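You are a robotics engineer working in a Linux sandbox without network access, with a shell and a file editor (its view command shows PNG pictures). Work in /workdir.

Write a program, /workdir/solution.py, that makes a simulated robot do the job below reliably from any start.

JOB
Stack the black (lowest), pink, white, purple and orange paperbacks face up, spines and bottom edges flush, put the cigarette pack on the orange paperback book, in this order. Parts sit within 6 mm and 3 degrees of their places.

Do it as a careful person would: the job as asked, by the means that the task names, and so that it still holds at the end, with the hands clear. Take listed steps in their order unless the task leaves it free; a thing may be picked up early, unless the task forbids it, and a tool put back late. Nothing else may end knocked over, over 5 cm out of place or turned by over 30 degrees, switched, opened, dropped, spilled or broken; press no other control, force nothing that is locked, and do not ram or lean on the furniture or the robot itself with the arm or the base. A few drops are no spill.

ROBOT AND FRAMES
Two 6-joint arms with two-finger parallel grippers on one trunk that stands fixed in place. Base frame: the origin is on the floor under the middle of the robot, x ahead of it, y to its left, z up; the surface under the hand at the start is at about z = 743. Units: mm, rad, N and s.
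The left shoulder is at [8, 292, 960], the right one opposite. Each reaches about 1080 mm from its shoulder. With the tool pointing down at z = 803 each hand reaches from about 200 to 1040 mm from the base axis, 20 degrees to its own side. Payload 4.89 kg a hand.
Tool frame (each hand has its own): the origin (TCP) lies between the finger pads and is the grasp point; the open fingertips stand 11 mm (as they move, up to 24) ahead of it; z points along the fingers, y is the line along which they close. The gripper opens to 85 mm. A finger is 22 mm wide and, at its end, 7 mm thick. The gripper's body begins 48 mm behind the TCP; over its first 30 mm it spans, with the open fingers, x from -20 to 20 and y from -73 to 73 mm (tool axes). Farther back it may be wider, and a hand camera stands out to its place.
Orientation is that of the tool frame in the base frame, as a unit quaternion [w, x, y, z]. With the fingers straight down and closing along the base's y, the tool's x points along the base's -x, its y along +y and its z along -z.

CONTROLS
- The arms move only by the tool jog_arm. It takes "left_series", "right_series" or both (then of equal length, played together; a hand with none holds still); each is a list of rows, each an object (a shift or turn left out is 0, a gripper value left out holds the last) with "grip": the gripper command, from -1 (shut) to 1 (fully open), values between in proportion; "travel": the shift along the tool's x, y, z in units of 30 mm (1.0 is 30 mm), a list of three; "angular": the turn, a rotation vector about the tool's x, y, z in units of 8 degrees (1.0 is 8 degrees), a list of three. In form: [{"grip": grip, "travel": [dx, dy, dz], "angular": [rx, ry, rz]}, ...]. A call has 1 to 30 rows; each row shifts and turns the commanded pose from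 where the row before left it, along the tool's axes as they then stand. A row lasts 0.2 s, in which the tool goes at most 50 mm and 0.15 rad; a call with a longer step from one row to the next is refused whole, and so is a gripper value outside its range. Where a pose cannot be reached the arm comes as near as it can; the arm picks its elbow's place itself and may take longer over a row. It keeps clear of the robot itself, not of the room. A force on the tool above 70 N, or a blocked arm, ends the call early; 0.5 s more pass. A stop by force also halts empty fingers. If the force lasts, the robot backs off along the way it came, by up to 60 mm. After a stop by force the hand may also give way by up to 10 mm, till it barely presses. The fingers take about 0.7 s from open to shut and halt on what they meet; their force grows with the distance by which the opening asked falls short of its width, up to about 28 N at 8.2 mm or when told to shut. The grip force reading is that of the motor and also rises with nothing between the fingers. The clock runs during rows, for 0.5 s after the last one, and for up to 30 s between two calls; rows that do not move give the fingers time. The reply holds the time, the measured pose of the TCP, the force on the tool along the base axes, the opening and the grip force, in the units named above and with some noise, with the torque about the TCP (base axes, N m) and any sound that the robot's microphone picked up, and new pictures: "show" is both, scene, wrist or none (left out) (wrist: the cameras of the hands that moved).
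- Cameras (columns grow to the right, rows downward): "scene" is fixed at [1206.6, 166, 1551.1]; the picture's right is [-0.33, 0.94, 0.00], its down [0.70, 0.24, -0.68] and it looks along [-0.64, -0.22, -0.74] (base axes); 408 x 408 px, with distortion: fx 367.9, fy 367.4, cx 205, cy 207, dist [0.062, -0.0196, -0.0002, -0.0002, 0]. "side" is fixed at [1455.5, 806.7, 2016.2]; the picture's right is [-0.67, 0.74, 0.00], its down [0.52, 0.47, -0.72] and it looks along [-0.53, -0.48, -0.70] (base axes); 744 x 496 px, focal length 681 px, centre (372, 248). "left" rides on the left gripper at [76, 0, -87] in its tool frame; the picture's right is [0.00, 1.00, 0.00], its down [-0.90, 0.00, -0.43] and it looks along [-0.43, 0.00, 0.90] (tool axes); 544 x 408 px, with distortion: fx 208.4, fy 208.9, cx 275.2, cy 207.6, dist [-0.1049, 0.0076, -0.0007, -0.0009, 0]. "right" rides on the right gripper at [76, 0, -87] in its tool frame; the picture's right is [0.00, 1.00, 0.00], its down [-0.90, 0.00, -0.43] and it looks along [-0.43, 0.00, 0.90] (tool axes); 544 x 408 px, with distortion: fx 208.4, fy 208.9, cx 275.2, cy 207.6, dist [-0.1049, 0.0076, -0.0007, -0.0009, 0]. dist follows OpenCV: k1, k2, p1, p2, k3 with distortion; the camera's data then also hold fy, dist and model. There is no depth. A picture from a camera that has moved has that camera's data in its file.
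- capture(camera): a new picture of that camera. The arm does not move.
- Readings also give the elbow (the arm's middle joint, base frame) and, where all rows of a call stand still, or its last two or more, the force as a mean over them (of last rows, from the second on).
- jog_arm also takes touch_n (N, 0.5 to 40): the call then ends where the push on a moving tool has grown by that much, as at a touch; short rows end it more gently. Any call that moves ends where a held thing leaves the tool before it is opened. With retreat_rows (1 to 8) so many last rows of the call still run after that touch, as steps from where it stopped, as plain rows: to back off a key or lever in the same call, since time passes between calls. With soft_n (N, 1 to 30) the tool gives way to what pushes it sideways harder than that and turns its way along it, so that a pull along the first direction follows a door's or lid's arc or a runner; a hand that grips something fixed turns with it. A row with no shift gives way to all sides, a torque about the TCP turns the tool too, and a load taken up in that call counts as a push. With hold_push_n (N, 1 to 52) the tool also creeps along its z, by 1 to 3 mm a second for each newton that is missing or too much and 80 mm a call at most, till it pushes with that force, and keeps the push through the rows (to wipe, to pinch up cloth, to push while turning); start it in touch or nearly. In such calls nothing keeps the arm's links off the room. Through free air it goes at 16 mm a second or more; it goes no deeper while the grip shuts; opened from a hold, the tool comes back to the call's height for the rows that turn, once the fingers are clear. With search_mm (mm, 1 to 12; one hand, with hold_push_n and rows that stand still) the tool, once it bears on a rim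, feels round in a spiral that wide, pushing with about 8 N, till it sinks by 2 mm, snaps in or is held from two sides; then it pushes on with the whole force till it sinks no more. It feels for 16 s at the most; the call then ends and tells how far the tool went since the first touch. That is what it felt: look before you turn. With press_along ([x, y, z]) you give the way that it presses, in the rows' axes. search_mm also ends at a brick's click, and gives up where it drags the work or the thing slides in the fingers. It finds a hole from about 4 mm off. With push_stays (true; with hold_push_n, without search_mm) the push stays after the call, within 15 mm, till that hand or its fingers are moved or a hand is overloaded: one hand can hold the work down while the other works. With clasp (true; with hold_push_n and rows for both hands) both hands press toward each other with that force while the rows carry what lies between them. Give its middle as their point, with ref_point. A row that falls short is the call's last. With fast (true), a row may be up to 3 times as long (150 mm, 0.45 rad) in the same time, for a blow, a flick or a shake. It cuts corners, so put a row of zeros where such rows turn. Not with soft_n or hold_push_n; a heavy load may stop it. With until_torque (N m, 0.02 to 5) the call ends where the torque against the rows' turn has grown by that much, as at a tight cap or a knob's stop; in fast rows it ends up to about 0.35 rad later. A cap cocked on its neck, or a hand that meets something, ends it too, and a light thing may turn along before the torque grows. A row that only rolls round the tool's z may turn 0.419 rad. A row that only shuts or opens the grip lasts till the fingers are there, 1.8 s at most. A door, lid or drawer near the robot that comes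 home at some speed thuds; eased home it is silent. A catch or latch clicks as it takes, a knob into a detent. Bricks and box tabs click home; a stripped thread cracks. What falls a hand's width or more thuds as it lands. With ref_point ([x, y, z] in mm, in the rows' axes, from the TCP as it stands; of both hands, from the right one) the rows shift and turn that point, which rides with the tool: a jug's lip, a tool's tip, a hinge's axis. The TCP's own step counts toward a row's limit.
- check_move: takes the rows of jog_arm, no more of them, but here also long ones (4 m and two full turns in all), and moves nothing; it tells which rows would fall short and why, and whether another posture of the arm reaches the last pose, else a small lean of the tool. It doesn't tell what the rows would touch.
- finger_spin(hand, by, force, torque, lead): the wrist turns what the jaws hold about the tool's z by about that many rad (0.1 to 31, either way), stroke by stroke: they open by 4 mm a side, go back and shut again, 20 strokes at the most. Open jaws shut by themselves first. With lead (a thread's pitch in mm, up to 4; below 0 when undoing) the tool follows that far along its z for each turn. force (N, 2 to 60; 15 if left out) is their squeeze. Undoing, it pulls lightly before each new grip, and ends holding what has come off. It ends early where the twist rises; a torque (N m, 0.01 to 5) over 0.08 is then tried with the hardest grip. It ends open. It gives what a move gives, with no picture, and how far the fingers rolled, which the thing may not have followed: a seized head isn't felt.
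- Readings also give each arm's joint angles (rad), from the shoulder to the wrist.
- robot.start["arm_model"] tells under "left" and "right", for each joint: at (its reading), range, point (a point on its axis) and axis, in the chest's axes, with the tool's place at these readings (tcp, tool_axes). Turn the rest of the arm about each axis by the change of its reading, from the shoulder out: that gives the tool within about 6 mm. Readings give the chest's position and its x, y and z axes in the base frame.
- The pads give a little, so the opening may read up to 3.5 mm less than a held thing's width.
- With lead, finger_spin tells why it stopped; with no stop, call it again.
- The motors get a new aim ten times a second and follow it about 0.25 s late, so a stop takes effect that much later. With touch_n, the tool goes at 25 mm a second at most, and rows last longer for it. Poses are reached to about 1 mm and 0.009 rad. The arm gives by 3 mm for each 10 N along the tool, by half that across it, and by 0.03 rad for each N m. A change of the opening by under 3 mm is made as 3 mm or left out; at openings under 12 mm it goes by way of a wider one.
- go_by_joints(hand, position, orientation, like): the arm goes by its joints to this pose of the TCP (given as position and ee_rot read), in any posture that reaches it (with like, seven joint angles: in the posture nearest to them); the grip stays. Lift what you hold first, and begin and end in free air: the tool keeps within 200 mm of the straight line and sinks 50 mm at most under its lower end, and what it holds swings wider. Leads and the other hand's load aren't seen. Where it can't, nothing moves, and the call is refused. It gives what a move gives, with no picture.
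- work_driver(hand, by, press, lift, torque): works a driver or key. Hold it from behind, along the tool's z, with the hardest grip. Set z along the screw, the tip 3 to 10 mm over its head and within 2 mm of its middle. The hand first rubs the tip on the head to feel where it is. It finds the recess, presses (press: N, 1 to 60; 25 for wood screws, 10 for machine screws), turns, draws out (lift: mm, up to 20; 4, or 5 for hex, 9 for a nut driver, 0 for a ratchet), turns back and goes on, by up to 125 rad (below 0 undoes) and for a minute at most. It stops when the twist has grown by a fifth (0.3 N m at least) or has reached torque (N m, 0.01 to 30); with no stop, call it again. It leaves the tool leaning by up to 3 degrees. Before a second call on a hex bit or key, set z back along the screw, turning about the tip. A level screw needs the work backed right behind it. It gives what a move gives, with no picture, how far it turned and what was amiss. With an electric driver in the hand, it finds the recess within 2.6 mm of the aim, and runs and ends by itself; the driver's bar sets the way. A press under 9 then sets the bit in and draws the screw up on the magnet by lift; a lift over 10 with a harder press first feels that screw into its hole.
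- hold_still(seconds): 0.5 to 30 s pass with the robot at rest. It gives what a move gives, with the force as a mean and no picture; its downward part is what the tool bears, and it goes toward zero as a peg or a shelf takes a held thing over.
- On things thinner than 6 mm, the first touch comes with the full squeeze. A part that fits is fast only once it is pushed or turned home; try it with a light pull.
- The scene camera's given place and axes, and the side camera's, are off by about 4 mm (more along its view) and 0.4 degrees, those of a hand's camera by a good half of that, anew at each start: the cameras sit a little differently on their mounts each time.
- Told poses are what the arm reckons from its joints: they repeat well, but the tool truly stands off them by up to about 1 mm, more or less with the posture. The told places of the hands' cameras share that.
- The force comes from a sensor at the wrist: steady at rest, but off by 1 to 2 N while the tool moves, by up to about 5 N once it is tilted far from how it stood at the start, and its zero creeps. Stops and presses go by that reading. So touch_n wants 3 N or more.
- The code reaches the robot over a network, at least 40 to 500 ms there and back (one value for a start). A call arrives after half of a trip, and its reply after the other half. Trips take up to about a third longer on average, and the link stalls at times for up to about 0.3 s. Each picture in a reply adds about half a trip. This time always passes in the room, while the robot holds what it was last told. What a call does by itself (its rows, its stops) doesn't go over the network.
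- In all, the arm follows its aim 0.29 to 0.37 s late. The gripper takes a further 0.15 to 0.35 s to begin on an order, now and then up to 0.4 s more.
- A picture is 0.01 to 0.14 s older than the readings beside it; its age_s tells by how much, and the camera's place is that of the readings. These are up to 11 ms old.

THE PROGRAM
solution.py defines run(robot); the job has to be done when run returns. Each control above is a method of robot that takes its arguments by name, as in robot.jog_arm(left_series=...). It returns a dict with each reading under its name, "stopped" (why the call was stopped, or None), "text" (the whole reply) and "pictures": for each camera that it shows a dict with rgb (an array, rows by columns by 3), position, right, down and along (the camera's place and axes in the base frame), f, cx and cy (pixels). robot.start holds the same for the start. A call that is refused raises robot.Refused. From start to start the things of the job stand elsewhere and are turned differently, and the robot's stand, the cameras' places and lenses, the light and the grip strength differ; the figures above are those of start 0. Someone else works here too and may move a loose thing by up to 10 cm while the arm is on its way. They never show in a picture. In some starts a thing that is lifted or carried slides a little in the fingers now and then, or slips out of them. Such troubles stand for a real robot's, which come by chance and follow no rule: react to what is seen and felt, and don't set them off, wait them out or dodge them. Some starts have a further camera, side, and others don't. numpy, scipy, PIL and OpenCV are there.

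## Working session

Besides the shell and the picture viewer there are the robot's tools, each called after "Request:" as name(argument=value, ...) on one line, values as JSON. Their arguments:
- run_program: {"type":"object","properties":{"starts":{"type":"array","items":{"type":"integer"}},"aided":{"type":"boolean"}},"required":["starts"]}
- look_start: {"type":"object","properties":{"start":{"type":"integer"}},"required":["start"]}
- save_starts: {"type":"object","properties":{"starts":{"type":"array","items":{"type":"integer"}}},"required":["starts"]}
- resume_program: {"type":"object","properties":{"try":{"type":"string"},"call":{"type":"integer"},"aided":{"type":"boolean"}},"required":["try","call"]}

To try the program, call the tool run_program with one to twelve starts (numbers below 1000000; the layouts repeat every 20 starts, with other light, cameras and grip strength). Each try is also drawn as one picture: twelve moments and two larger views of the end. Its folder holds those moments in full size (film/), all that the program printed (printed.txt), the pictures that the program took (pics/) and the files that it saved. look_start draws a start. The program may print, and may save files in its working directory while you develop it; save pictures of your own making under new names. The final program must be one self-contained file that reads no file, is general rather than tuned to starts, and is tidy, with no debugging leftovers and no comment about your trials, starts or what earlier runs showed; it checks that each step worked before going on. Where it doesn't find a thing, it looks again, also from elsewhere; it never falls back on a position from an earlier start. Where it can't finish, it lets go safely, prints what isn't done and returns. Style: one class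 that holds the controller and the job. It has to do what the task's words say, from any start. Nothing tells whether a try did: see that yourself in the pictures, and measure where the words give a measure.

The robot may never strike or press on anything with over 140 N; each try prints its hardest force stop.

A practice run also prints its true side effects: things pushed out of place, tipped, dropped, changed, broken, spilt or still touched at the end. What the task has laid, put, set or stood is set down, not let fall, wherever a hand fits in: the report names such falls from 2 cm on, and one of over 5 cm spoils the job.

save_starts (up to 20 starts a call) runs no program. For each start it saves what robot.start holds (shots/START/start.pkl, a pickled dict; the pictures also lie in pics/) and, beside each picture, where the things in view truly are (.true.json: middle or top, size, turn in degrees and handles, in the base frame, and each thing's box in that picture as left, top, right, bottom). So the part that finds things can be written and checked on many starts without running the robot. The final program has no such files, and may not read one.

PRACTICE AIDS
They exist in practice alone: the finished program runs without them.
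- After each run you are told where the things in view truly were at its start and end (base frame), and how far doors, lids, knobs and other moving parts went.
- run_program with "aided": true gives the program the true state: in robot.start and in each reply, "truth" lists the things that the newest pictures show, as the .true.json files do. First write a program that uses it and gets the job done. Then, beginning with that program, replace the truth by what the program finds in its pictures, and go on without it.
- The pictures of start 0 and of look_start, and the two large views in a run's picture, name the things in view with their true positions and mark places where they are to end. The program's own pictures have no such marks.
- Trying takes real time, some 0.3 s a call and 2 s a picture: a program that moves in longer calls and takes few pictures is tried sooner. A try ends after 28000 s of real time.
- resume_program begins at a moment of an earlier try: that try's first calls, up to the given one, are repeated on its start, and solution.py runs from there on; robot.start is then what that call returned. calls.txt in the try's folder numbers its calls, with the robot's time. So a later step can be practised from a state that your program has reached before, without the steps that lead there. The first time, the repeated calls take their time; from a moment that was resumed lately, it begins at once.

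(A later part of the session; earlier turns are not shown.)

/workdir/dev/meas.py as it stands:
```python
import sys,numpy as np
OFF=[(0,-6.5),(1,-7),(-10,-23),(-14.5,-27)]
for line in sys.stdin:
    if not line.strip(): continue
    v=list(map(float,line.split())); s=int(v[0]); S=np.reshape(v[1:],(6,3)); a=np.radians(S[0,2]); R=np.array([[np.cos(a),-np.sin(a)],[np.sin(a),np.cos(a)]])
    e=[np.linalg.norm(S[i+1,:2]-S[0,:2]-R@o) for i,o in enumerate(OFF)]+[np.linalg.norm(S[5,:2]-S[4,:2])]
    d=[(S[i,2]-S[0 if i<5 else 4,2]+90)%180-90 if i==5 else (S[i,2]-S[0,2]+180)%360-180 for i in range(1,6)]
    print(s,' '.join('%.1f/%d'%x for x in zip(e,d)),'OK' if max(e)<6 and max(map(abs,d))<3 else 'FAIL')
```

View /workdir/runs/039_start806/film.png

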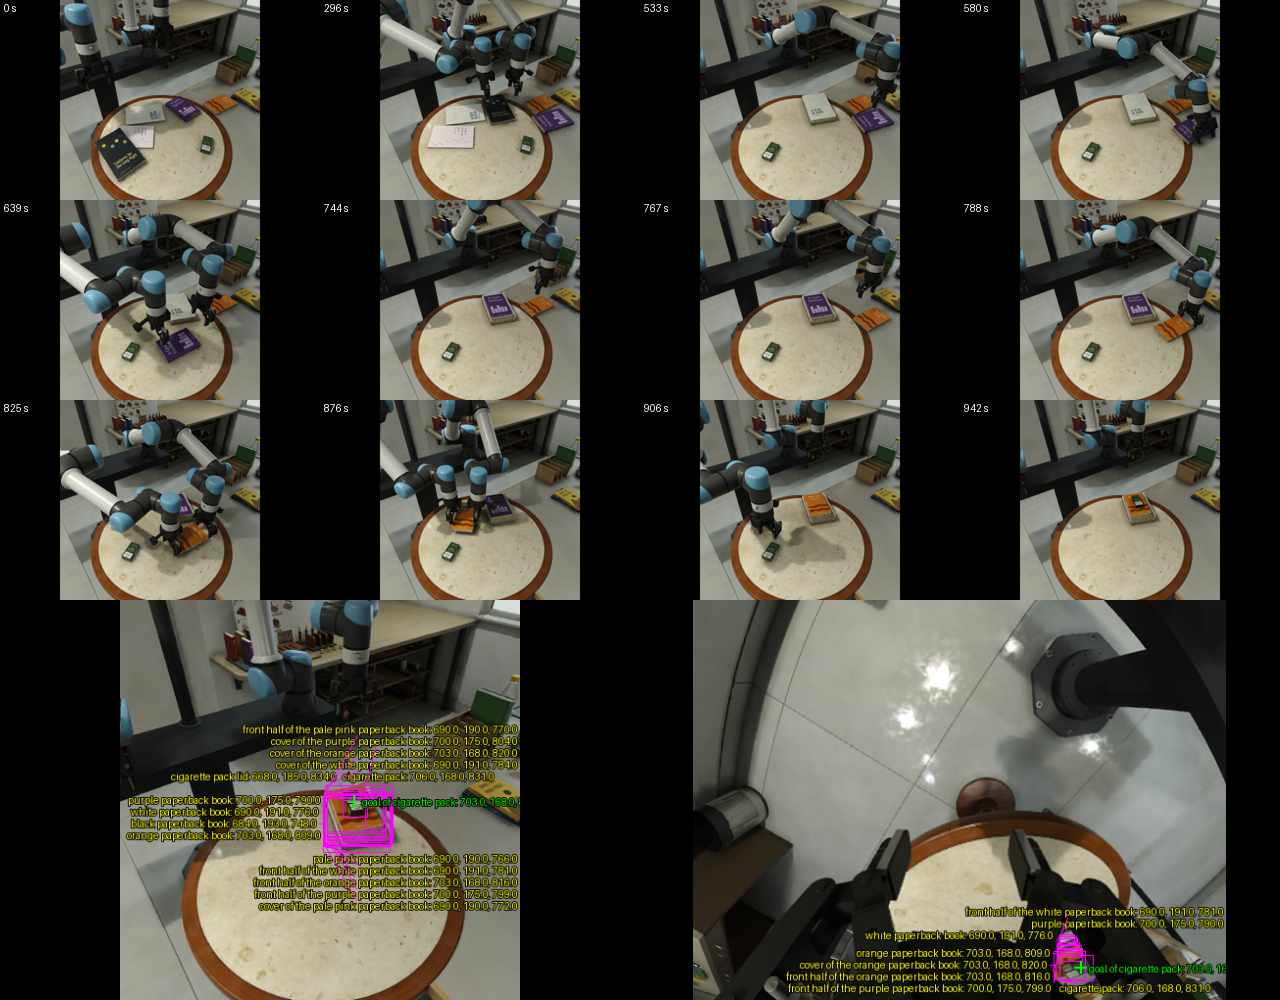

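Request:
run_program(starts=[810,811,812,813,814,815,816,817,818,819], aided=false)

```text
start 810: the program ran to its end; ended at 610 s after 354 calls; force stops 0; side effects: none; picture: runs/040_start810/film.png
truly, at the start (base frame, mm): black paperback book middle [606.0, -343.0, 755.0], turned 88.0 degrees; pale pink paperback book middle [560.0, -243.0, 745.0], turned 138.0 degrees; white paperback book middle [415.0, -110.0, 746.0], turned 154.0 degrees; purple paperback book middle [621.0, 77.0, 748.0], turned -7.0 degrees; orange paperback book middle [515.0, 362.0, 747.0], turned -90.0 degrees; cigarette pack middle [793.0, -18.0, 753.0], turned -104.0 degrees; cover of the black paperback book middle [607.0, -344.0, 771.0], turned to -0.0 degrees (shut 0.0, open 180.0); front half of the black paperback book middle [607.0, -344.0, 765.0], turned to -0.0 degrees (shut 0.0, open 180.0); cover of the pale pink paperback book middle [560.0, -243.0, 751.0], turned to -0.0 degrees (shut 0.0, open 180.0); front half of the pale pink paperback book middle [560.0, -243.0, 749.0], turned to -0.0 degrees (shut 0.0, open 180.0); cover of the purple paperback book middle [621.0, 77.0, 762.0], turned to -0.0 degrees (shut 0.0, open 180.0); front half of the purple paperback book middle [621.0, 77.0, 757.0], turned to -0.0 degrees (shut 0.0, open 180.0); cover of the white paperback book middle [415.0, -110.0, 754.0], turned to -0.0 degrees (shut 0.0, open 180.0); front half of the white paperback book middle [415.0, -110.0, 751.0], turned to -0.0 degrees (shut 0.0, open 180.0); cover of the orange paperback book middle [515.0, 362.0, 758.0], turned to -0.0 degrees (shut 0.0, open 180.0); front half of the orange paperback book middle [515.0,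 362.0, 754.0], turned to -0.0 degrees (shut 0.0, open 180.0)
truly, at the end (base frame, mm): black paperback book middle [599.0, 60.0, 748.0], turned -135.0 degrees; pale pink paperback book middle [595.0, 65.0, 766.0], turned -135.0 degrees; white paperback book middle [594.0, 65.0, 776.0], turned -135.0 degrees; purple paperback book middle [591.0, 83.0, 790.0], turned -135.0 degrees; orange paperback book middle [591.0, 90.0, 809.0], turned -135.0 degrees; cigarette pack middle [590.0, 91.0, 831.0], turned -135.0 degrees; cover of the orange paperback book middle [591.0, 90.0, 820.0], turned to -0.0 degrees (shut 0.0, open 180.0); front half of the orange paperback book middle [591.0, 90.0, 816.0], turned to -0.0 degrees (shut 0.0, open 180.0); cover of the purple paperback book middle [591.0, 83.0, 804.0], turned to -0.0 degrees (shut 0.0, open 180.0); front half of the purple paperback book middle [591.0, 83.0, 799.0], turned to -0.0 degrees (shut 0.0, open 180.0); cigarette pack lid middle [620.0, 62.0, 834.0], turned to -0.0 degrees (shut 0.0, open 150.0); wooden book rack middle [505.0, 660.0, 808.0], turned -180.0 degrees; cover of the white paperback book middle [594.0, 65.0, 784.0], turned to -0.0 degrees (shut 0.0, open 180.0); front half of the white paperback book middle [594.0, 65.0, 781.0], turned to -0.0 degrees (shut 0.0, open 180.0); cover of the pale pink paperback book middle [595.0, 65.0, 772.0], turned to -0.0 degrees (shut 0.0, open 180.0); front half of the pale pink paperback book middle [595.0, 65.0, 770.0], turned to -0.0 degrees (shut 0.0, open 180.0)
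truly, parts that move: cover of the black paperback book turns from 0 (shut) to 180 (open) degrees: -0 at the start, -0 to -0 on the way, -0 at the end; front half of the black paperback book turns from 0 (shut) to 180 (open) degrees: -0 at the start, -0 to -0 on the way, -0 at the end; cover of the pale pink paperback book turns from 0 (shut) to 180 (open) degrees: -0 at the start, -0 to -0 on the way, -0 at the end; front half of the pale pink paperback book turns from 0 (shut) to 180 (open) degrees: -0 at the start, -0 to -0 on the way, -0 at the end; cover of the purple paperback book turns from 0 (shut) to 180 (open) degrees: -0 at the start, -0 to -0 on the way, -0 at the end; front half of the purple paperback book turns from 0 (shut) to 180 (open) degrees: -0 at the start, -0 to -0 on the way, -0 at the end; cover of the white paperback book turns from 0 (shut) to 180 (open) degrees: -0 at the start, -0 to -0 on the way, -0 at the end; front half of the white paperback book turns from 0 (shut) to 180 (open) degrees: -0 at the start, -0 to -0 on the way, -0 at the end

start 811: the program ran to its end; ended at 650 s after 441 calls; force stops 0; side effects: none; picture: runs/040_start811/film.png
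truly, at the start (base frame, mm): black paperback book middle [664.0, -367.0, 755.0], turned 100.0 degrees; pale pink paperback book middle [598.0, -278.0, 745.0], turned 150.0 degrees; white paperback book middle [410.0, -158.0, 746.0], turned 157.0 degrees; purple paperback book middle [637.0, 31.0, 748.0], turned -143.0 degrees; orange paperback book middle [521.0, 313.0, 747.0], turned 29.0 degrees; cigarette pack middle [871.0, -84.0, 753.0], turned -38.0 degrees; cover of the purple paperback book middle [637.0, 31.0, 762.0], turned to -0.0 degrees (shut 0.0, open 180.0); cover of the black paperback book middle [664.0, -367.0, 771.0], turned to -0.0 degrees (shut 0.0, open 180.0); front half of the purple paperback book middle [637.0, 31.0, 757.0], turned to -0.0 degrees (shut 0.0, open 180.0); front half of the black paperback book middle [664.0, -367.0, 765.0], turned to -0.0 degrees (shut 0.0, open 180.0); cover of the pale pink paperback book middle [598.0, -278.0, 751.0], turned to -0.0 degrees (shut 0.0, open 180.0); cover of the orange paperback book middle [521.0, 313.0, 758.0], turned to -0.0 degrees (shut 0.0, open 180.0); front half of the pale pink paperback book middle [598.0, -278.0, 749.0], turned to -0.0 degrees (shut 0.0, open 180.0); front half of the orange paperback book middle [521.0, 313.0, 754.0], turned to -0.0 degrees (shut 0.0, open 180.0); cover of the white paperback book middle [410.0, -158.0, 754.0], turned to -0.0 degrees (shut 0.0, open 180.0); front half of the white paperback book middle [410.0, -158.0, 751.0], turned to -0.0 degrees (shut 0.0, open 180.0)
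truly, at the end (base frame, mm): black paperback book middle [819.0, -180.0, 748.0], turned -150.0 degrees; pale pink paperback book middle [816.0, -172.0, 766.0], turned -151.0 degrees; white paperback book middle [815.0, -173.0, 776.0], turned -151.0 degrees; purple paperback book middle [816.0, -154.0, 790.0], turned -151.0 degrees; orange paperback book middle [820.0, -149.0, 809.0], turned -151.0 degrees; cigarette pack middle [819.0, -146.0, 831.0], turned -151.0 degrees; wooden book rack middle [505.0, 610.0, 808.0], turned -180.0 degrees; book middle [515.0, 685.0, 857.0], turned 90.0 degrees; cover of the yellow paperback book middle [752.0, 462.0, 775.0], turned to -0.0 degrees (shut 0.0, open 180.0); front half of the yellow paperback book middle [752.0, 462.0, 772.0], turned to -0.0 degrees (shut 0.0, open 180.0); yellow paperback book middle [752.0, 462.0, 765.0], turned 86.0 degrees; cover of the blue paperback book middle [750.0, 465.0, 760.0], turned to -0.0 degrees (shut 0.0, open 180.0); front half of the blue paperback book middle [750.0, 465.0, 756.0], turned to -0.0 degrees (shut 0.0, open 180.0); blue paperback book middle [750.0, 465.0, 747.0], turned 94.0 degrees; cigarette pack lid middle [839.0, -183.0, 834.0], turned to -0.0 degrees (shut 0.0, open 150.0); cover of the orange paperback book middle [820.0, -149.0, 820.0], turned to -0.0 degrees (shut 0.0, open 180.0)
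truly, parts that move: cover of the purple paperback book turns from 0 (shut) to 180 (open) degrees: -0 at the start, -0 to -0 on the way, -0 at the end; cover of the black paperback book turns from 0 (shut) to 180 (open) degrees: -0 at the start, -0 to -0 on the way, -0 at the end; front half of the purple paperback book turns from 0 (shut) to 180 (open) degrees: -0 at the start, -0 to -0 on the way, -0 at the end; front half of the black paperback book turns from 0 (shut) to 180 (open) degrees: -0 at the start, -0 to -0 on the way, -0 at the end; cover of the pale pink paperback book turns from 0 (shut) to 180 (open) degrees: -0 at the start, -0 to -0 on the way, -0 at the end; cover of the orange paperback book turns from 0 (shut) to 180 (open) degrees: -0 at the start, -0 to -0 on the way, -0 at the end; front half of the pale pink paperback book turns from 0 (shut) to 180 (open) degrees: -0 at the start, -0 to -0 on the way, -0 at the end; front half of the orange paperback book turns from 0 (shut) to 180 (open) degrees: -0 at the start, -0 to -0 on the way, -0 at the end

start 812: the program ran to its end; ended at 636 s after 440 calls; force stops 0; side effects: none; picture: runs/040_start812/film.png
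truly, at the start (base frame, mm): black paperback book middle [657.0, -356.0, 755.0], turned 114.0 degrees; pale pink paperback book middle [572.0, -286.0, 745.0], turned 164.0 degrees; white paperback book middle [412.0, -158.0, 746.0], turned 165.0 degrees; purple paperback book middle [580.0, 75.0, 748.0], turned 78.0 degrees; orange paperback book middle [529.0, 315.0, 747.0], turned -17.0 degrees; cigarette pack middle [842.0, -80.0, 753.0], turned 50.0 degrees; cover of the black paperback book middle [658.0, -357.0, 771.0], turned to -0.0 degrees (shut 0.0, open 180.0); front half of the black paperback book middle [658.0, -357.0, 765.0], turned to -0.0 degrees (shut 0.0, open 180.0); cover of the pale pink paperback book middle [572.0, -286.0, 751.0], turned to -0.0 degrees (shut 0.0, open 180.0); front half of the pale pink paperback book middle [572.0, -286.0, 749.0], turned to -0.0 degrees (shut 0.0, open 180.0); cover of the purple paperback book middle [580.0, 75.0, 762.0], turned to -0.0 degrees (shut 0.0, open 180.0); front half of the purple paperback book middle [580.0, 75.0, 757.0], turned to -0.0 degrees (shut 0.0, open 180.0); cover of the orange paperback book middle [529.0, 315.0, 758.0], turned to -0.0 degrees (shut 0.0, open 180.0); front half of the orange paperback book middle [529.0, 315.0, 754.0], turned to -0.0 degrees (shut 0.0, open 180.0); cover of the white paperback book middle [412.0, -158.0, 754.0], turned to -0.0 degrees (shut 0.0, open 180.0); front half of the white paperback book middle [412.0, -158.0, 751.0], turned to -0.0 degrees (shut 0.0, open 180.0)
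truly, at the end (base frame, mm): black paperback book middle [743.0, -51.0, 748.0], turned 146.0 degrees; pale pink paperback book middle [747.0, -47.0, 766.0], turned 145.0 degrees; white paperback book middle [746.0, -44.0, 776.0], turned 145.0 degrees; purple paperback book middle [765.0, -40.0, 790.0], turned 145.0 degrees; orange paperback book middle [770.0, -40.0, 809.0], turned 145.0 degrees; cigarette pack middle [771.0, -38.0, 831.0], turned 145.0 degrees; wooden book rack middle [505.0, 610.0, 808.0], turned -180.0 degrees; book middle [515.0, 685.0, 857.0], turned 90.0 degrees; cover of the yellow paperback book middle [752.0, 462.0, 775.0], turned to -0.0 degrees (shut 0.0, open 180.0); front half of the yellow paperback book middle [752.0, 462.0, 772.0], turned to -0.0 degrees (shut 0.0, open 180.0); yellow paperback book middle [752.0, 462.0, 765.0], turned 86.0 degrees; cover of the blue paperback book middle [750.0, 465.0, 760.0], turned to -0.0 degrees (shut 0.0, open 180.0); front half of the blue paperback book middle [750.0, 465.0, 756.0], turned to -0.0 degrees (shut 0.0, open 180.0); blue paperback book middle [750.0, 465.0, 747.0], turned 94.0 degrees; cigarette pack lid middle [747.0, -73.0, 834.0], turned to -0.0 degrees (shut 0.0, open 150.0)
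truly, parts that move: cover of the black paperback book turns from 0 (shut) to 180 (open) degrees: -0 at the start, -0 to -0 on the way, -0 at the end; front half of the black paperback book turns from 0 (shut) to 180 (open) degrees: -0 at the start, -0 to -0 on the way, -0 at the end; cover of the pale pink paperback book turns from 0 (shut) to 180 (open) degrees: -0 at the start, -0 to -0 on the way, -0 at the end; front half of the pale pink paperback book turns from 0 (shut) to 180 (open) degrees: -0 at the start, -0 to -0 on the way, -0 at the end; cover of the purple paperback book turns from 0 (shut) to 180 (open) degrees: -0 at the start, -0 to -0 on the way, -0 at the end; front half of the purple paperback book turns from 0 (shut) to 180 (open) degrees: -0 at the start, -0 to -0 on the way, -0 at the end; cover of the orange paperback book turns from 0 (shut) to 180 (open) degrees: -0 at the start, -0 to -0 on the way, -0 at the end; front half of the orange paperback book turns from 0 (shut) to 180 (open) degrees: -0 at the start, -0 to -0 on the way, -0 at the end

start 813: the program ran to its end; ended at 802 s after 539 calls; force stops 0; side effects: none; picture: runs/040_start813/film.png
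truly, at the start (base frame, mm): black paperback book middle [824.0, -322.0, 755.0], turned 102.0 degrees; pale pink paperback book middle [756.0, -234.0, 745.0], turned 152.0 degrees; white paperback book middle [563.0, -90.0, 746.0], turned 149.0 degrees; purple paperback book middle [774.0, 79.0, 748.0], turned 177.0 degrees; orange paperback book middle [754.0, 348.0, 747.0], turned -102.0 degrees; cigarette pack middle [956.0, 61.0, 753.0], turned 115.0 degrees; cover of the white paperback book middle [563.0, -90.0, 754.0], turned to -0.0 degrees (shut 0.0, open 180.0); front half of the white paperback book middle [563.0, -90.0, 751.0], turned to -0.0 degrees (shut 0.0, open 180.0); cover of the pale pink paperback book middle [756.0, -234.0, 751.0], turned to -0.0 degrees (shut 0.0, open 180.0); front half of the pale pink paperback book middle [756.0, -234.0, 749.0], turned to -0.0 degrees (shut 0.0, open 180.0); cover of the black paperback book middle [825.0, -322.0, 771.0], turned to -0.0 degrees (shut 0.0, open 180.0); front half of the black paperback book middle [825.0, -322.0, 765.0], turned to -0.0 degrees (shut 0.0, open 180.0); cover of the purple paperback book middle [774.0, 79.0, 762.0], turned to -0.0 degrees (shut 0.0, open 180.0); front half of the purple paperback book middle [774.0, 79.0, 757.0], turned to -0.0 degrees (shut 0.0, open 180.0); cover of the orange paperback book middle [754.0, 348.0, 758.0], turned to -0.0 degrees (shut 0.0, open 180.0); front half of the orange paperback book middle [754.0, 348.0, 754.0], turned to -0.0 degrees (shut 0.0, open 180.0)
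truly, at the end (base frame, mm): black paperback book middle [580.0, -60.0, 748.0], turned 150.0 degrees; pale pink paperback book middle [584.0, -54.0, 766.0], turned 150.0 degrees; white paperback book middle [582.0, -54.0, 776.0], turned 150.0 degrees; purple paperback book middle [600.0, -45.0, 790.0], turned 150.0 degrees; orange paperback book middle [605.0, -44.0, 809.0], turned 150.0 degrees; cigarette pack middle [606.0, -44.0, 831.0], turned 150.0 degrees; cigarette pack lid middle [585.0, -80.0, 834.0], turned to -0.0 degrees (shut 0.0, open 150.0); cover of the orange paperback book middle [605.0, -44.0, 820.0], turned to -0.0 degrees (shut 0.0, open 180.0); cover of the white paperback book middle [582.0, -54.0, 784.0], turned to -0.0 degrees (shut 0.0, open 180.0); front half of the orange paperback book middle [605.0, -44.0, 816.0], turned to -0.0 degrees (shut 0.0, open 180.0); front half of the white paperback book middle [582.0, -54.0, 781.0], turned to -0.0 degrees (shut 0.0, open 180.0); cover of the purple paperback book middle [600.0, -45.0, 804.0], turned to -0.0 degrees (shut 0.0, open 180.0); cover of the black paperback book middle [580.0, -60.0, 763.0], turned to -0.0 degrees (shut 0.0, open 180.0); front half of the purple paperback book middle [600.0, -45.0, 799.0], turned to -0.0 degrees (shut 0.0, open 180.0); cover of the pale pink paperback book middle [584.0, -54.0, 772.0], turned to -0.0 degrees (shut 0.0, open 180.0); front half of the pale pink paperback book middle [584.0, -54.0, 770.0], turned to -0.0 degrees (shut 0.0, open 180.0)
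truly, parts that move: cover of the white paperback book turns from 0 (shut) to 180 (open) degrees: -0 at the start, -0 to -0 on the way, -0 at the end; front half of the white paperback book turns from 0 (shut) to 180 (open) degrees: -0 at the start, -0 to -0 on the way, -0 at the end; cover of the pale pink paperback book turns from 0 (shut) to 180 (open) degrees: -0 at the start, -0 to -0 on the way, -0 at the end; front half of the pale pink paperback book turns from 0 (shut) to 180 (open) degrees: -0 at the start, -0 to -0 on the way, -0 at the end; cover of the black paperback book turns from 0 (shut) to 180 (open) degrees: -0 at the start, -0 to -0 on the way, -0 at the end; front half of the black paperback book turns from 0 (shut) to 180 (open) degrees: -0 at the start, -0 to -0 on the way, -0 at the end; cover of the purple paperback book turns from 0 (shut) to 180 (open) degrees: -0 at the start, -0 to -0 on the way, -0 at the end; front half of the purple paperback book turns from 0 (shut) to 180 (open) degrees: -0 at the start, -0 to -0 on the way, -0 at the end

start 814: the program ran to its end; ended at 537 s after 329 calls; force stops 0; side effects: none; picture: runs/040_start814/film.png
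truly, at the start (base frame, mm): black paperback book middle [680.0, -389.0, 755.0], turned 101.0 degrees; pale pink paperback book middle [613.0, -300.0, 745.0], turned 151.0 degrees; white paperback book middle [488.0, -159.0, 746.0], turned 161.0 degrees; purple paperback book middle [712.0, 52.0, 748.0], turned 5.0 degrees; orange paperback book middle [648.0, 293.0, 747.0], turned 88.0 degrees; cigarette pack middle [878.0, 6.0, 753.0], turned 82.0 degrees; cover of the purple paperback book middle [712.0, 52.0, 762.0], turned to -0.0 degrees (shut 0.0, open 180.0); front half of the purple paperback book middle [712.0, 52.0, 757.0], turned to -0.0 degrees (shut 0.0, open 180.0); cover of the orange paperback book middle [648.0, 293.0, 758.0], turned to -0.0 degrees (shut 0.0, open 180.0); front half of the orange paperback book middle [648.0, 293.0, 754.0], turned to -0.0 degrees (shut 0.0, open 180.0); cigarette pack lid middle [837.0, 12.0, 756.0], turned to -0.0 degrees (shut 0.0, open 150.0); cover of the black paperback book middle [681.0, -389.0, 771.0], turned to -0.0 degrees (shut 0.0, open 180.0); front half of the black paperback book middle [680.0, -389.0, 765.0], turned to -0.0 degrees (shut 0.0, open 180.0); cover of the pale pink paperback book middle [613.0, -300.0, 751.0], turned to -0.0 degrees (shut 0.0, open 180.0); front half of the pale pink paperback book middle [613.0, -300.0, 749.0], turned to -0.0 degrees (shut 0.0, open 180.0); cover of the white paperback book middle [488.0, -159.0, 754.0], turned to -0.0 degrees (shut 0.0, open 180.0)
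truly, at the end (base frame, mm): black paperback book middle [479.0, -111.0, 748.0], turned 140.0 degrees; pale pink paperback book middle [482.0, -107.0, 766.0], turned 140.0 degrees; white paperback book middle [483.0, -107.0, 776.0], turned 141.0 degrees; purple paperback book middle [501.0, -100.0, 790.0], turned 141.0 degrees; orange paperback book middle [508.0, -100.0, 809.0], turned 140.0 degrees; cigarette pack middle [508.0, -99.0, 831.0], turned 141.0 degrees; cigarette pack lid middle [481.0, -132.0, 834.0], turned to -0.0 degrees (shut 0.0, open 150.0); cover of the orange paperback book middle [508.0, -100.0, 820.0], turned to -0.0 degrees (shut 0.0, open 180.0); front half of the orange paperback book middle [508.0, -100.0, 816.0], turned to -0.0 degrees (shut 0.0, open 180.0); cover of the purple paperback book middle [501.0, -100.0, 804.0], turned to -0.0 degrees (shut 0.0, open 180.0); front half of the purple paperback book middle [501.0, -100.0, 799.0], turned to -0.0 degrees (shut 0.0, open 180.0); cover of the white paperback book middle [483.0, -107.0, 784.0], turned to -0.0 degrees (shut 0.0, open 180.0); front half of the white paperback book middle [483.0, -107.0, 781.0], turned to -0.0 degrees (shut 0.0, open 180.0); cover of the pale pink paperback book middle [482.0, -107.0, 772.0], turned to -0.0 degrees (shut 0.0, open 180.0); front half of the pale pink paperback book middle [482.0, -107.0, 770.0], turned to -0.0 degrees (shut 0.0, open 180.0); cover of the black paperback book middle [479.0, -111.0, 763.0], turned to -0.0 degrees (shut 0.0, open 180.0)
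truly, parts that move: cover of the purple paperback book turns from 0 (shut) to 180 (open) degrees: -0 at the start, -0 to -0 on the way, -0 at the end; front half of the purple paperback book turns from 0 (shut) to 180 (open) degrees: -0 at the start, -0 to -0 on the way, -0 at the end; cover of the orange paperback book turns from 0 (shut) to 180 (open) degrees: -0 at the start, -0 to -0 on the way, -0 at the end; front half of the orange paperback book turns from 0 (shut) to 180 (open) degrees: -0 at the start, -0 to -0 on the way, -0 at the end; cigarette pack lid turns from 0 (shut) to 150 (open) degrees: -0 at the start, -0 to -0 on the way, -0 at the end; cover of the black paperback book turns from 0 (shut) to 180 (open) degrees: -0 at the start, -0 to -0 on the way, -0 at the end; front half of the black paperback book turns from 0 (shut) to 180 (open) degrees: -0 at the start, -0 to -0 on the way, -0 at the end; cover of the pale pink paperback book turns from 0 (shut) to 180 (open) degrees: -0 at the start, -0 to -0 on the way, -0 at the end

start 815: the program ran to its end; ended at 529 s after 341 calls; force stops 0; side effects: none; picture: runs/040_start815/film.png
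truly, at the start (base frame, mm): black paperback book middle [776.0, -267.0, 755.0], turned 102.0 degrees; pale pink paperback book middle [707.0, -180.0, 745.0], turned 152.0 degrees; white paperback book middle [521.0, -47.0, 746.0], turned 155.0 degrees; purple paperback book middle [749.0, 174.0, 748.0], turned -88.0 degrees; orange paperback book middle [675.0, 365.0, 747.0], turned 172.0 degrees; cigarette pack middle [917.0, 32.0, 753.0], turned 40.0 degrees; cover of the black paperback book middle [777.0, -268.0, 771.0], turned to -0.0 degrees (shut 0.0, open 180.0); front half of the black paperback book middle [776.0, -268.0, 765.0], turned to -0.0 degrees (shut 0.0, open 180.0); cover of the orange paperback book middle [675.0, 365.0, 758.0], turned to -0.0 degrees (shut 0.0, open 180.0); front half of the orange paperback book middle [675.0, 365.0, 754.0], turned to -0.0 degrees (shut 0.0, open 180.0); cover of the purple paperback book middle [749.0, 174.0, 762.0], turned to -0.0 degrees (shut 0.0, open 180.0); front half of the purple paperback book middle [749.0, 174.0, 757.0], turned to -0.0 degrees (shut 0.0, open 180.0); cover of the pale pink paperback book middle [707.0, -180.0, 751.0], turned to -0.0 degrees (shut 0.0, open 180.0); front half of the pale pink paperback book middle [707.0, -180.0, 749.0], turned to -0.0 degrees (shut 0.0, open 180.0); cigarette pack lid middle [890.0, 64.0, 756.0], turned to -0.0 degrees (shut 0.0, open 150.0); cover of the white paperback book middle [521.0, -47.0, 754.0], turned to -0.0 degrees (shut 0.0, open 180.0)
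truly, at the end (base frame, mm): black paperback book middle [752.0, -121.0, 748.0], turned 158.0 degrees; pale pink paperback book middle [754.0, -116.0, 766.0], turned 157.0 degrees; white paperback book middle [754.0, -115.0, 776.0], turned 157.0 degrees; purple paperback book middle [771.0, -105.0, 790.0], turned 157.0 degrees; orange paperback book middle [776.0, -103.0, 809.0], turned 158.0 degrees; cigarette pack middle [776.0, -101.0, 831.0], turned 158.0 degrees; cigarette pack lid middle [760.0, -140.0, 834.0], turned to -0.0 degrees (shut 0.0, open 150.0); cover of the white paperback book middle [754.0, -115.0, 784.0], turned to -0.0 degrees (shut 0.0, open 180.0); front half of the white paperback book middle [754.0, -115.0, 781.0], turned to -0.0 degrees (shut 0.0, open 180.0); cover of the pale pink paperback book middle [754.0, -116.0, 772.0], turned to -0.0 degrees (shut 0.0, open 180.0); cover of the black paperback book middle [752.0, -121.0, 763.0], turned to -0.0 degrees (shut 0.0, open 180.0); front half of the pale pink paperback book middle [754.0, -116.0, 770.0], turned to -0.0 degrees (shut 0.0, open 180.0); front half of the black paperback book middle [752.0, -121.0, 758.0], turned to -0.0 degrees (shut 0.0, open 180.0); cover of the orange paperback book middle [776.0, -103.0, 820.0], turned to -0.0 degrees (shut 0.0, open 180.0); wooden book rack middle [605.0, 710.0, 808.0], turned 180.0 degrees; cover of the purple paperback book middle [771.0, -105.0, 804.0], turned to -0.0 degrees (shut 0.0, open 180.0)
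truly, parts that move: cover of the black paperback book turns from 0 (shut) to 180 (open) degrees: -0 at the start, -0 to -0 on the way, -0 at the end; front half of the black paperback book turns from 0 (shut) to 180 (open) degrees: -0 at the start, -0 to -0 on the way, -0 at the end; cover of the orange paperback book turns from 0 (shut) to 180 (open) degrees: -0 at the start, -0 to -0 on the way, -0 at the end; front half of the orange paperback book turns from 0 (shut) to 180 (open) degrees: -0 at the start, -0 to -0 on the way, -0 at the end; cover of the purple paperback book turns from 0 (shut) to 180 (open) degrees: -0 at the start, -0 to -0 on the way, -0 at the end; front half of the purple paperback book turns from 0 (shut) to 180 (open) degrees: -0 at the start, -0 to -0 on the way, -0 at the end; cover of the pale pink paperback book turns from 0 (shut) to 180 (open) degrees: -0 at the start, -0 to -0 on the way, -0 at the end; front half of the pale pink paperback book turns from 0 (shut) to 180 (open) degrees: -0 at the start, -0 to -0 on the way, -0 at the end

start 816: the program ran to its end; ended at 500 s after 351 calls; force stops 0; side effects: none; picture: runs/040_start816/film.png
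truly, at the start (base frame, mm): black paperback book middle [590.0, -367.0, 755.0], turned 90.0 degrees; pale pink paperback book middle [540.0, -268.0, 745.0], turned 140.0 degrees; white paperback book middle [388.0, -136.0, 746.0], turned 139.0 degrees; purple paperback book middle [491.0, 113.0, 748.0], turned 73.0 degrees; orange paperback book middle [491.0, 308.0, 747.0], turned -85.0 degrees; cigarette pack middle [795.0, -115.0, 753.0], turned 66.0 degrees; cover of the black paperback book middle [590.0, -368.0, 771.0], turned to -0.0 degrees (shut 0.0, open 180.0); front half of the black paperback book middle [590.0, -368.0, 765.0], turned to -0.0 degrees (shut 0.0, open 180.0); cover of the pale pink paperback book middle [540.0, -268.0, 751.0], turned to -0.0 degrees (shut 0.0, open 180.0); front half of the pale pink paperback book middle [540.0, -268.0, 749.0], turned to -0.0 degrees (shut 0.0, open 180.0); cover of the purple paperback book middle [491.0, 113.0, 762.0], turned to -0.0 degrees (shut 0.0, open 180.0); front half of the purple paperback book middle [491.0, 113.0, 757.0], turned to -0.0 degrees (shut 0.0, open 180.0); cover of the white paperback book middle [388.0, -136.0, 754.0], turned to -0.0 degrees (shut 0.0, open 180.0); front half of the white paperback book middle [388.0, -136.0, 751.0], turned to -0.0 degrees (shut 0.0, open 180.0); cover of the orange paperback book middle [491.0, 308.0, 758.0], turned to -0.0 degrees (shut 0.0, open 180.0); front half of the orange paperback book middle [491.0, 308.0, 754.0], turned to -0.0 degrees (shut 0.0, open 180.0)
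truly, at the end (base frame, mm): black paperback book middle [600.0, -237.0, 748.0], turned 132.0 degrees; pale pink paperback book middle [604.0, -235.0, 766.0], turned 133.0 degrees; white paperback book middle [606.0, -231.0, 776.0], turned 133.0 degrees; purple paperback book middle [624.0, -230.0, 790.0], turned 132.0 degrees; orange paperback book middle [629.0, -231.0, 809.0], turned 132.0 degrees; cigarette pack middle [629.0, -230.0, 831.0], turned 132.0 degrees; cigarette pack lid middle [598.0, -258.0, 834.0], turned to -0.0 degrees (shut 0.0, open 150.0); cover of the orange paperback book middle [629.0, -231.0, 820.0], turned to -0.0 degrees (shut 0.0, open 180.0); front half of the orange paperback book middle [629.0, -231.0, 816.0], turned to -0.0 degrees (shut 0.0, open 180.0); cover of the purple paperback book middle [624.0, -230.0, 804.0], turned to -0.0 degrees (shut 0.0, open 180.0); cover of the white paperback book middle [606.0, -231.0, 784.0], turned to -0.0 degrees (shut 0.0, open 180.0); front half of the purple paperback book middle [624.0, -230.0, 799.0], turned to -0.0 degrees (shut 0.0, open 180.0); front half of the white paperback book middle [606.0, -231.0, 781.0], turned to -0.0 degrees (shut 0.0, open 180.0); cover of the pale pink paperback book middle [604.0, -235.0, 772.0], turned to -0.0 degrees (shut 0.0, open 180.0); front half of the pale pink paperback book middle [604.0, -235.0, 770.0], turned to -0.0 degrees (shut 0.0, open 180.0); cover of the black paperback book middle [600.0, -237.0, 763.0], turned to -0.0 degrees (shut 0.0, open 180.0)
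truly, parts that move: cover of the black paperback book turns from 0 (shut) to 180 (open) degrees: -0 at the start, -0 to -0 on the way, -0 at the end; front half of the black paperback book turns from 0 (shut) to 180 (open) degrees: -0 at the start, -0 to -0 on the way, -0 at the end; cover of the pale pink paperback book turns from 0 (shut) to 180 (open) degrees: -0 at the start, -0 to -0 on the way, -0 at the end; front half of the pale pink paperback book turns from 0 (shut) to 180 (open) degrees: -0 at the start, -0 to -0 on the way, -0 at the end; cover of the purple paperback book turns from 0 (shut) to 180 (open) degrees: -0 at the start, -0 to -0 on the way, -0 at the end; front half of the purple paperback book turns from 0 (shut) to 180 (open) degrees: -0 at the start, -0 to -0 on the way, -0 at the end; cover of the white paperback book turns from 0 (shut) to 180 (open) degrees: -0 at the start, -0 to -0 on the way, -0 at the end; front half of the white paperback book turns from 0 (shut) to 180 (open) degrees: -0 at the start, -0 to -0 on the way, -0 at the end

start 817: the program ran to its end; ended at 519 s after 296 calls; force stops 0; side effects: none; picture: runs/040_start817/film.png
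truly, at the start (base frame, mm): black paperback book middle [593.0, -315.0, 755.0], turned 96.0 degrees; pale pink paperback book middle [534.0, -221.0, 745.0], turned 146.0 degrees; white paperback book middle [414.0, -98.0, 746.0], turned 159.0 degrees; purple paperback book middle [562.0, 129.0, 748.0], turned 95.0 degrees; orange paperback book middle [634.0, 310.0, 747.0], turned -92.0 degrees; cigarette pack middle [786.0, 80.0, 753.0], turned 36.0 degrees; cover of the orange paperback book middle [634.0, 310.0, 758.0], turned to -0.0 degrees (shut 0.0, open 180.0); front half of the orange paperback book middle [634.0, 310.0, 754.0], turned to -0.0 degrees (shut 0.0, open 180.0); cover of the purple paperback book middle [562.0, 129.0, 762.0], turned to -0.0 degrees (shut 0.0, open 180.0); front half of the purple paperback book middle [562.0, 129.0, 757.0], turned to -0.0 degrees (shut 0.0, open 180.0); cigarette pack lid middle [761.0, 114.0, 756.0], turned to -0.0 degrees (shut 0.0, open 150.0); cover of the pale pink paperback book middle [534.0, -221.0, 751.0], turned to -0.0 degrees (shut 0.0, open 180.0); cover of the black paperback book middle [594.0, -315.0, 771.0], turned to -0.0 degrees (shut 0.0, open 180.0); front half of the pale pink paperback book middle [534.0, -221.0, 749.0], turned to -0.0 degrees (shut 0.0, open 180.0); front half of the black paperback book middle [594.0, -315.0, 765.0], turned to -0.0 degrees (shut 0.0, open 180.0); cover of the white paperback book middle [414.0, -98.0, 754.0], turned to -0.0 degrees (shut 0.0, open 180.0)
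truly, at the end (base frame, mm): black paperback book middle [752.0, -167.0, 748.0], turned 171.0 degrees; pale pink paperback book middle [752.0, -162.0, 766.0], turned 171.0 degrees; white paperback book middle [752.0, -161.0, 776.0], turned 171.0 degrees; purple paperback book middle [765.0, -146.0, 790.0], turned 171.0 degrees; orange paperback book middle [773.0, -144.0, 809.0], turned 171.0 degrees; cigarette pack middle [772.0, -144.0, 831.0], turned 171.0 degrees; wooden book rack middle [505.0, 660.0, 808.0], turned 180.0 degrees; cigarette pack lid middle [766.0, -185.0, 834.0], turned to -0.0 degrees (shut 0.0, open 150.0); cover of the yellow paperback book middle [752.0, 512.0, 775.0], turned to -0.0 degrees (shut 0.0, open 180.0); front half of the yellow paperback book middle [752.0, 512.0, 772.0], turned to -0.0 degrees (shut 0.0, open 180.0); yellow paperback book middle [752.0, 512.0, 765.0], turned 86.0 degrees; cover of the blue paperback book middle [750.0, 515.0, 760.0], turned to -0.0 degrees (shut 0.0, open 180.0); cover of the white paperback book middle [752.0, -161.0, 784.0], turned to -0.0 degrees (shut 0.0, open 180.0); front half of the white paperback book middle [752.0, -161.0, 781.0], turned to -0.0 degrees (shut 0.0, open 180.0); front half of the blue paperback book middle [750.0, 515.0, 756.0], turned to -0.0 degrees (shut 0.0, open 180.0); cover of the pale pink paperback book middle [752.0, -162.0, 772.0], turned to -0.0 degrees (shut 0.0, open 180.0)
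truly, parts that move: cover of the orange paperback book turns from 0 (shut) to 180 (open) degrees: -0 at the start, -0 to -0 on the way, -0 at the end; front half of the orange paperback book turns from 0 (shut) to 180 (open) degrees: -0 at the start, -0 to -0 on the way, -0 at the end; cover of the purple paperback book turns from 0 (shut) to 180 (open) degrees: -0 at the start, -0 to -0 on the way, -0 at the end; front half of the purple paperback book turns from 0 (shut) to 180 (open) degrees: -0 at the start, -0 to -0 on the way, -0 at the end; cigarette pack lid turns from 0 (shut) to 150 (open) degrees: -0 at the start, -0 to -0 on the way, -0 at the end; cover of the pale pink paperback book turns from 0 (shut) to 180 (open) degrees: -0 at the start, -0 to -0 on the way, -0 at the end; cover of the black paperback book turns from 0 (shut) to 180 (open) degrees: -0 at the start, -0 to -0 on the way, -0 at the end; front half of the pale pink paperback book turns from 0 (shut) to 180 (open) degrees: -0 at the start, -0 to -0 on the way, -0 at the end

start 818: the program ran to its end; ended at 617 s after 394 calls; force stops 0; side effects: none; picture: runs/040_start818/film.png
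truly, at the start (base frame, mm): black paperback book middle [668.0, -282.0, 755.0], turned 103.0 degrees; pale pink paperback book middle [598.0, -195.0, 745.0], turned 153.0 degrees; white paperback book middle [410.0, -59.0, 746.0], turned 157.0 degrees; purple paperback book middle [588.0, 160.0, 748.0], turned 81.0 degrees; orange paperback book middle [644.0, 394.0, 747.0], turned -67.0 degrees; cigarette pack middle [766.0, 188.0, 753.0], turned -91.0 degrees; cover of the orange paperback book middle [644.0, 394.0, 758.0], turned to -0.0 degrees (shut 0.0, open 180.0); front half of the orange paperback book middle [644.0, 394.0, 754.0], turned to -0.0 degrees (shut 0.0, open 180.0); cover of the purple paperback book middle [588.0, 160.0, 762.0], turned to -0.0 degrees (shut 0.0, open 180.0); front half of the purple paperback book middle [588.0, 160.0, 757.0], turned to -0.0 degrees (shut 0.0, open 180.0); cover of the black paperback book middle [668.0, -282.0, 771.0], turned to -0.0 degrees (shut 0.0, open 180.0); front half of the black paperback book middle [668.0, -282.0, 765.0], turned to -0.0 degrees (shut 0.0, open 180.0); cover of the pale pink paperback book middle [598.0, -195.0, 751.0], turned to -0.0 degrees (shut 0.0, open 180.0); front half of the pale pink paperback book middle [598.0, -195.0, 749.0], turned to -0.0 degrees (shut 0.0, open 180.0); cigarette pack lid middle [808.0, 187.0, 756.0], turned to -0.0 degrees (shut 0.0, open 150.0); cover of the yellow paperback book middle [752.0, 562.0, 775.0], turned to -0.0 degrees (shut 0.0, open 180.0)
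truly, at the end (base frame, mm): black paperback book middle [811.0, -107.0, 748.0], turned 177.0 degrees; pale pink paperback book middle [810.0, -101.0, 766.0], turned 177.0 degrees; white paperback book middle [810.0, -100.0, 776.0], turned 177.0 degrees; purple paperback book middle [823.0, -85.0, 790.0], turned 177.0 degrees; orange paperback book middle [829.0, -81.0, 809.0], turned 176.0 degrees; cigarette pack middle [828.0, -79.0, 831.0], turned 177.0 degrees; cover of the yellow paperback book middle [752.0, 562.0, 775.0], turned to -0.0 degrees (shut 0.0, open 180.0); wooden book rack middle [505.0, 710.0, 808.0], turned 180.0 degrees; front half of the yellow paperback book middle [752.0, 562.0, 772.0], turned to -0.0 degrees (shut 0.0, open 180.0); yellow paperback book middle [752.0, 562.0, 765.0], turned 86.0 degrees; cover of the blue paperback book middle [750.0, 565.0, 760.0], turned to -0.0 degrees (shut 0.0, open 180.0); front half of the blue paperback book middle [750.0, 565.0, 756.0], turned to -0.0 degrees (shut 0.0, open 180.0); blue paperback book middle [750.0, 565.0, 747.0], turned 94.0 degrees; cigarette pack lid middle [826.0, -120.0, 834.0], turned to -0.0 degrees (shut 0.0, open 150.0)
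truly, parts that move: cover of the orange paperback book turns from 0 (shut) to 180 (open) degrees: -0 at the start, -0 to -0 on the way, -0 at the end; front half of the orange paperback book turns from 0 (shut) to 180 (open) degrees: -0 at the start, -0 to -0 on the way, -0 at the end; cover of the purple paperback book turns from 0 (shut) to 180 (open) degrees: -0 at the start, -0 to -0 on the way, -0 at the end; front half of the purple paperback book turns from 0 (shut) to 180 (open) degrees: -0 at the start, -0 to -0 on the way, -0 at the end; cover of the black paperback book turns from 0 (shut) to 180 (open) degrees: -0 at the start, -0 to -0 on the way, -0 at the end; front half of the black paperback book turns from 0 (shut) to 180 (open) degrees: -0 at the start, -0 to -0 on the way, -0 at the end; cover of the pale pink paperback book turns from 0 (shut) to 180 (open) degrees: -0 at the start, -0 to -0 on the way, -0 at the end; front half of the pale pink paperback book turns from 0 (shut) to 180 (open) degrees: -0 at the start, -0 to -0 on the way, -0 at the end

start 819: the program ran to its end; ended at 430 s after 313 calls; force stops 0; side effects: none; picture: runs/040_start819/film.png
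truly, at the start (base frame, mm): black paperback book middle [583.0, -240.0, 755.0], turned 97.0 degrees; pale pink paperback book middle [523.0, -147.0, 745.0], turned 147.0 degrees; white paperback book middle [391.0, 2.0, 746.0], turned 163.0 degrees; purple paperback book middle [520.0, 234.0, 748.0], turned 102.0 degrees; orange paperback book middle [594.0, 443.0, 747.0], turned 71.0 degrees; cigarette pack middle [733.0, 100.0, 753.0], turned -39.0 degrees; cover of the orange paperback book middle [594.0, 443.0, 758.0], turned to -0.0 degrees (shut 0.0, open 180.0); front half of the orange paperback book middle [594.0, 443.0, 754.0], turned to -0.0 degrees (shut 0.0, open 180.0); cover of the purple paperback book middle [520.0, 234.0, 762.0], turned to -0.0 degrees (shut 0.0, open 180.0); front half of the purple paperback book middle [520.0, 234.0, 757.0], turned to -0.0 degrees (shut 0.0, open 180.0); cover of the black paperback book middle [584.0, -241.0, 771.0], turned to -0.0 degrees (shut 0.0, open 180.0); front half of the black paperback book middle [583.0, -241.0, 765.0], turned to -0.0 degrees (shut 0.0, open 180.0); cigarette pack lid middle [760.0, 132.0, 756.0], turned to -0.0 degrees (shut 0.0, open 150.0); cover of the pale pink paperback book middle [523.0, -147.0, 751.0], turned to -0.0 degrees (shut 0.0, open 180.0); front half of the pale pink paperback book middle [523.0, -147.0, 749.0], turned to -0.0 degrees (shut 0.0, open 180.0); cover of the yellow paperback book middle [702.0, 612.0, 775.0], turned to -0.0 degrees (shut 0.0, open 180.0)
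truly, at the end (base frame, mm): black paperback book middle [740.0, -119.0, 748.0], turned 142.0 degrees; pale pink paperback book middle [743.0, -116.0, 766.0], turned 143.0 degrees; white paperback book middle [743.0, -113.0, 776.0], turned 142.0 degrees; purple paperback book middle [762.0, -106.0, 790.0], turned 142.0 degrees; orange paperback book middle [768.0, -107.0, 809.0], turned 142.0 degrees; cigarette pack middle [769.0, -107.0, 831.0], turned 142.0 degrees; cigarette pack lid middle [743.0, -140.0, 834.0], turned to -0.0 degrees (shut 0.0, open 150.0); cover of the yellow paperback book middle [702.0, 612.0, 775.0], turned to -0.0 degrees (shut 0.0, open 180.0); front half of the yellow paperback book middle [702.0, 612.0, 772.0], turned to -0.0 degrees (shut 0.0, open 180.0); yellow paperback book middle [702.0, 612.0, 765.0], turned 86.0 degrees; cover of the white paperback book middle [743.0, -113.0, 784.0], turned to -0.0 degrees (shut 0.0, open 180.0); front half of the white paperback book middle [743.0, -113.0, 781.0], turned to -0.0 degrees (shut 0.0, open 180.0); cover of the blue paperback book middle [700.0, 615.0, 760.0], turned to -0.0 degrees (shut 0.0, open 180.0); front half of the blue paperback book middle [700.0, 615.0, 756.0], turned to -0.0 degrees (shut 0.0, open 180.0); cover of the pale pink paperback book middle [743.0, -116.0, 772.0], turned to -0.0 degrees (shut 0.0, open 180.0); cover of the black paperback book middle [740.0, -119.0, 763.0], turned to -0.0 degrees (shut 0.0, open 180.0)
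truly, parts that move: cover of the orange paperback book turns from 0 (shut) to 180 (open) degrees: -0 at the start, -0 to -0 on the way, -0 at the end; front half of the orange paperback book turns from 0 (shut) to 180 (open) degrees: -0 at the start, -0 to -0 on the way, -0 at the end; cover of the purple paperback book turns from 0 (shut) to 180 (open) degrees: -0 at the start, -0 to -0 on the way, -0 at the end; front half of the purple paperback book turns from 0 (shut) to 180 (open) degrees: -0 at the start, -0 to -0 on the way, -0 at the end; cover of the black paperback book turns from 0 (shut) to 180 (open) degrees: -0 at the start, -0 to -0 on the way, -0 at the end; front half of the black paperback book turns from 0 (shut) to 180 (open) degrees: -0 at the start, -0 to -0 on the way, -0 at the end; cigarette pack lid turns from 0 (shut) to 150 (open) degrees: -0 at the start, -0 to -0 on the way, -0 at the end; cover of the pale pink paperback book turns from 0 (shut) to 180 (open) degrees: -0 at the start, -0 to -0 on the way, -0 at the end
```

```bash
cd /workdir; python3 dev/meas.py <<E
810 599 60 -135 595 65 -135 594 65 -135 591 83 -135 591 90 -135 590 91 -135
811 819 -180 -150 816 -172 -151 815 -173 -151 816 -154 -151 820 -149 -151 819 -146 -151
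812 743 -51 146 747 -47 145 746 -44 145 765 -40 145 770 -40 145 771 -38 145
813 580 -60 150 584 -54 150 582 -54 150 600 -45 150 605 -44 150 606 -44 150
814 479 -111 140 482 -107 140 483 -107 141 501 -100 141 508 -100 140 508 -99 141
815 752 -121 158 754 -116 157 754 -115 157 771 -105 157 776 -103 158 776 -101 158
816 600 -237 132 604 -235 133 606 -231 133 624 -230 132 629 -231 132 629 -230 132
817 752 -167 171 752 -162 171 752 -161 171 765 -146 171 773 -144 171 772 -144 171
818 811 -107 177 810 -101 177 810 -100 177 823 -85 177 829 -81 176 828 -79 177
819 740 -119 142 743 -116 143 743 -113 142 762 -106 142 768 -107 142 769 -107 142
E
cat runs/040_*/printed.txt; cmp solution.py dev/sol_039.py && cmp solution.py runs/040_start819/solution.py && echo same; grep -nE "open\(|print\(|pickle|truth|import " solution.py | cut -c1-140
python3 - <<'E'
from PIL import Image
import glob
W=Image.new('RGB',(5*300,4*300))
for i,s in enumerate(range(800,820)):
    f=sorted(glob.glob(f'runs/0[34][09]_start{s}/film/*.png'))[-1]
    W.paste(Image.open(f).convert('RGB').resize((300,300)),(i%5*300,i//5*300))
W.save('/tmp/ends.png')
E
```

```text
810 0.7/0 1.0/0 1.2/0 1.1/0 1.4/0 OK
811 2.4/-1 1.5/-1 1.1/-1 2.0/-1 3.2/0 OK
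812 1.4/-1 0.6/-1 2.6/-1 3.3/-1 2.2/0 OK
813 0.8/0 0.8/0 0.2/0 1.1/0 1.0/0 OK
814 1.5/0 2.0/1 0.5/1 0.6/0 1.0/1 OK
815 1.1/-1 0.9/-1 1.9/-1 1.7/0 2.0/0 OK
816 2.5/1 1.6/1 1.0/0 1.5/0 1.0/0 OK
817 1.7/0 1.1/0 0.5/0 2.8/0 1.0/0 OK
818 1.4/0 0.4/0 0.9/0 2.1/-1 2.2/1 OK
819 2.3/1 0.5/0 1.0/0 0.4/0 1.0/0 OK
same
8:import base64
9:import zlib
10:from itertools import combinations
11:from types import SimpleNamespace
13:import cv2
14:import numpy as np
15:from scipy.optimize import least_squares
16:from scipy.sparse import coo_matrix
17:from scipy.sparse.csgraph import dijkstra
18:from scipy.spatial import ConvexHull
19:from scipy.spatial.transform import Rotation
1556:            print(f"Stopped: {trouble}. Not in the stack: {', '.join(undone)}.")
```

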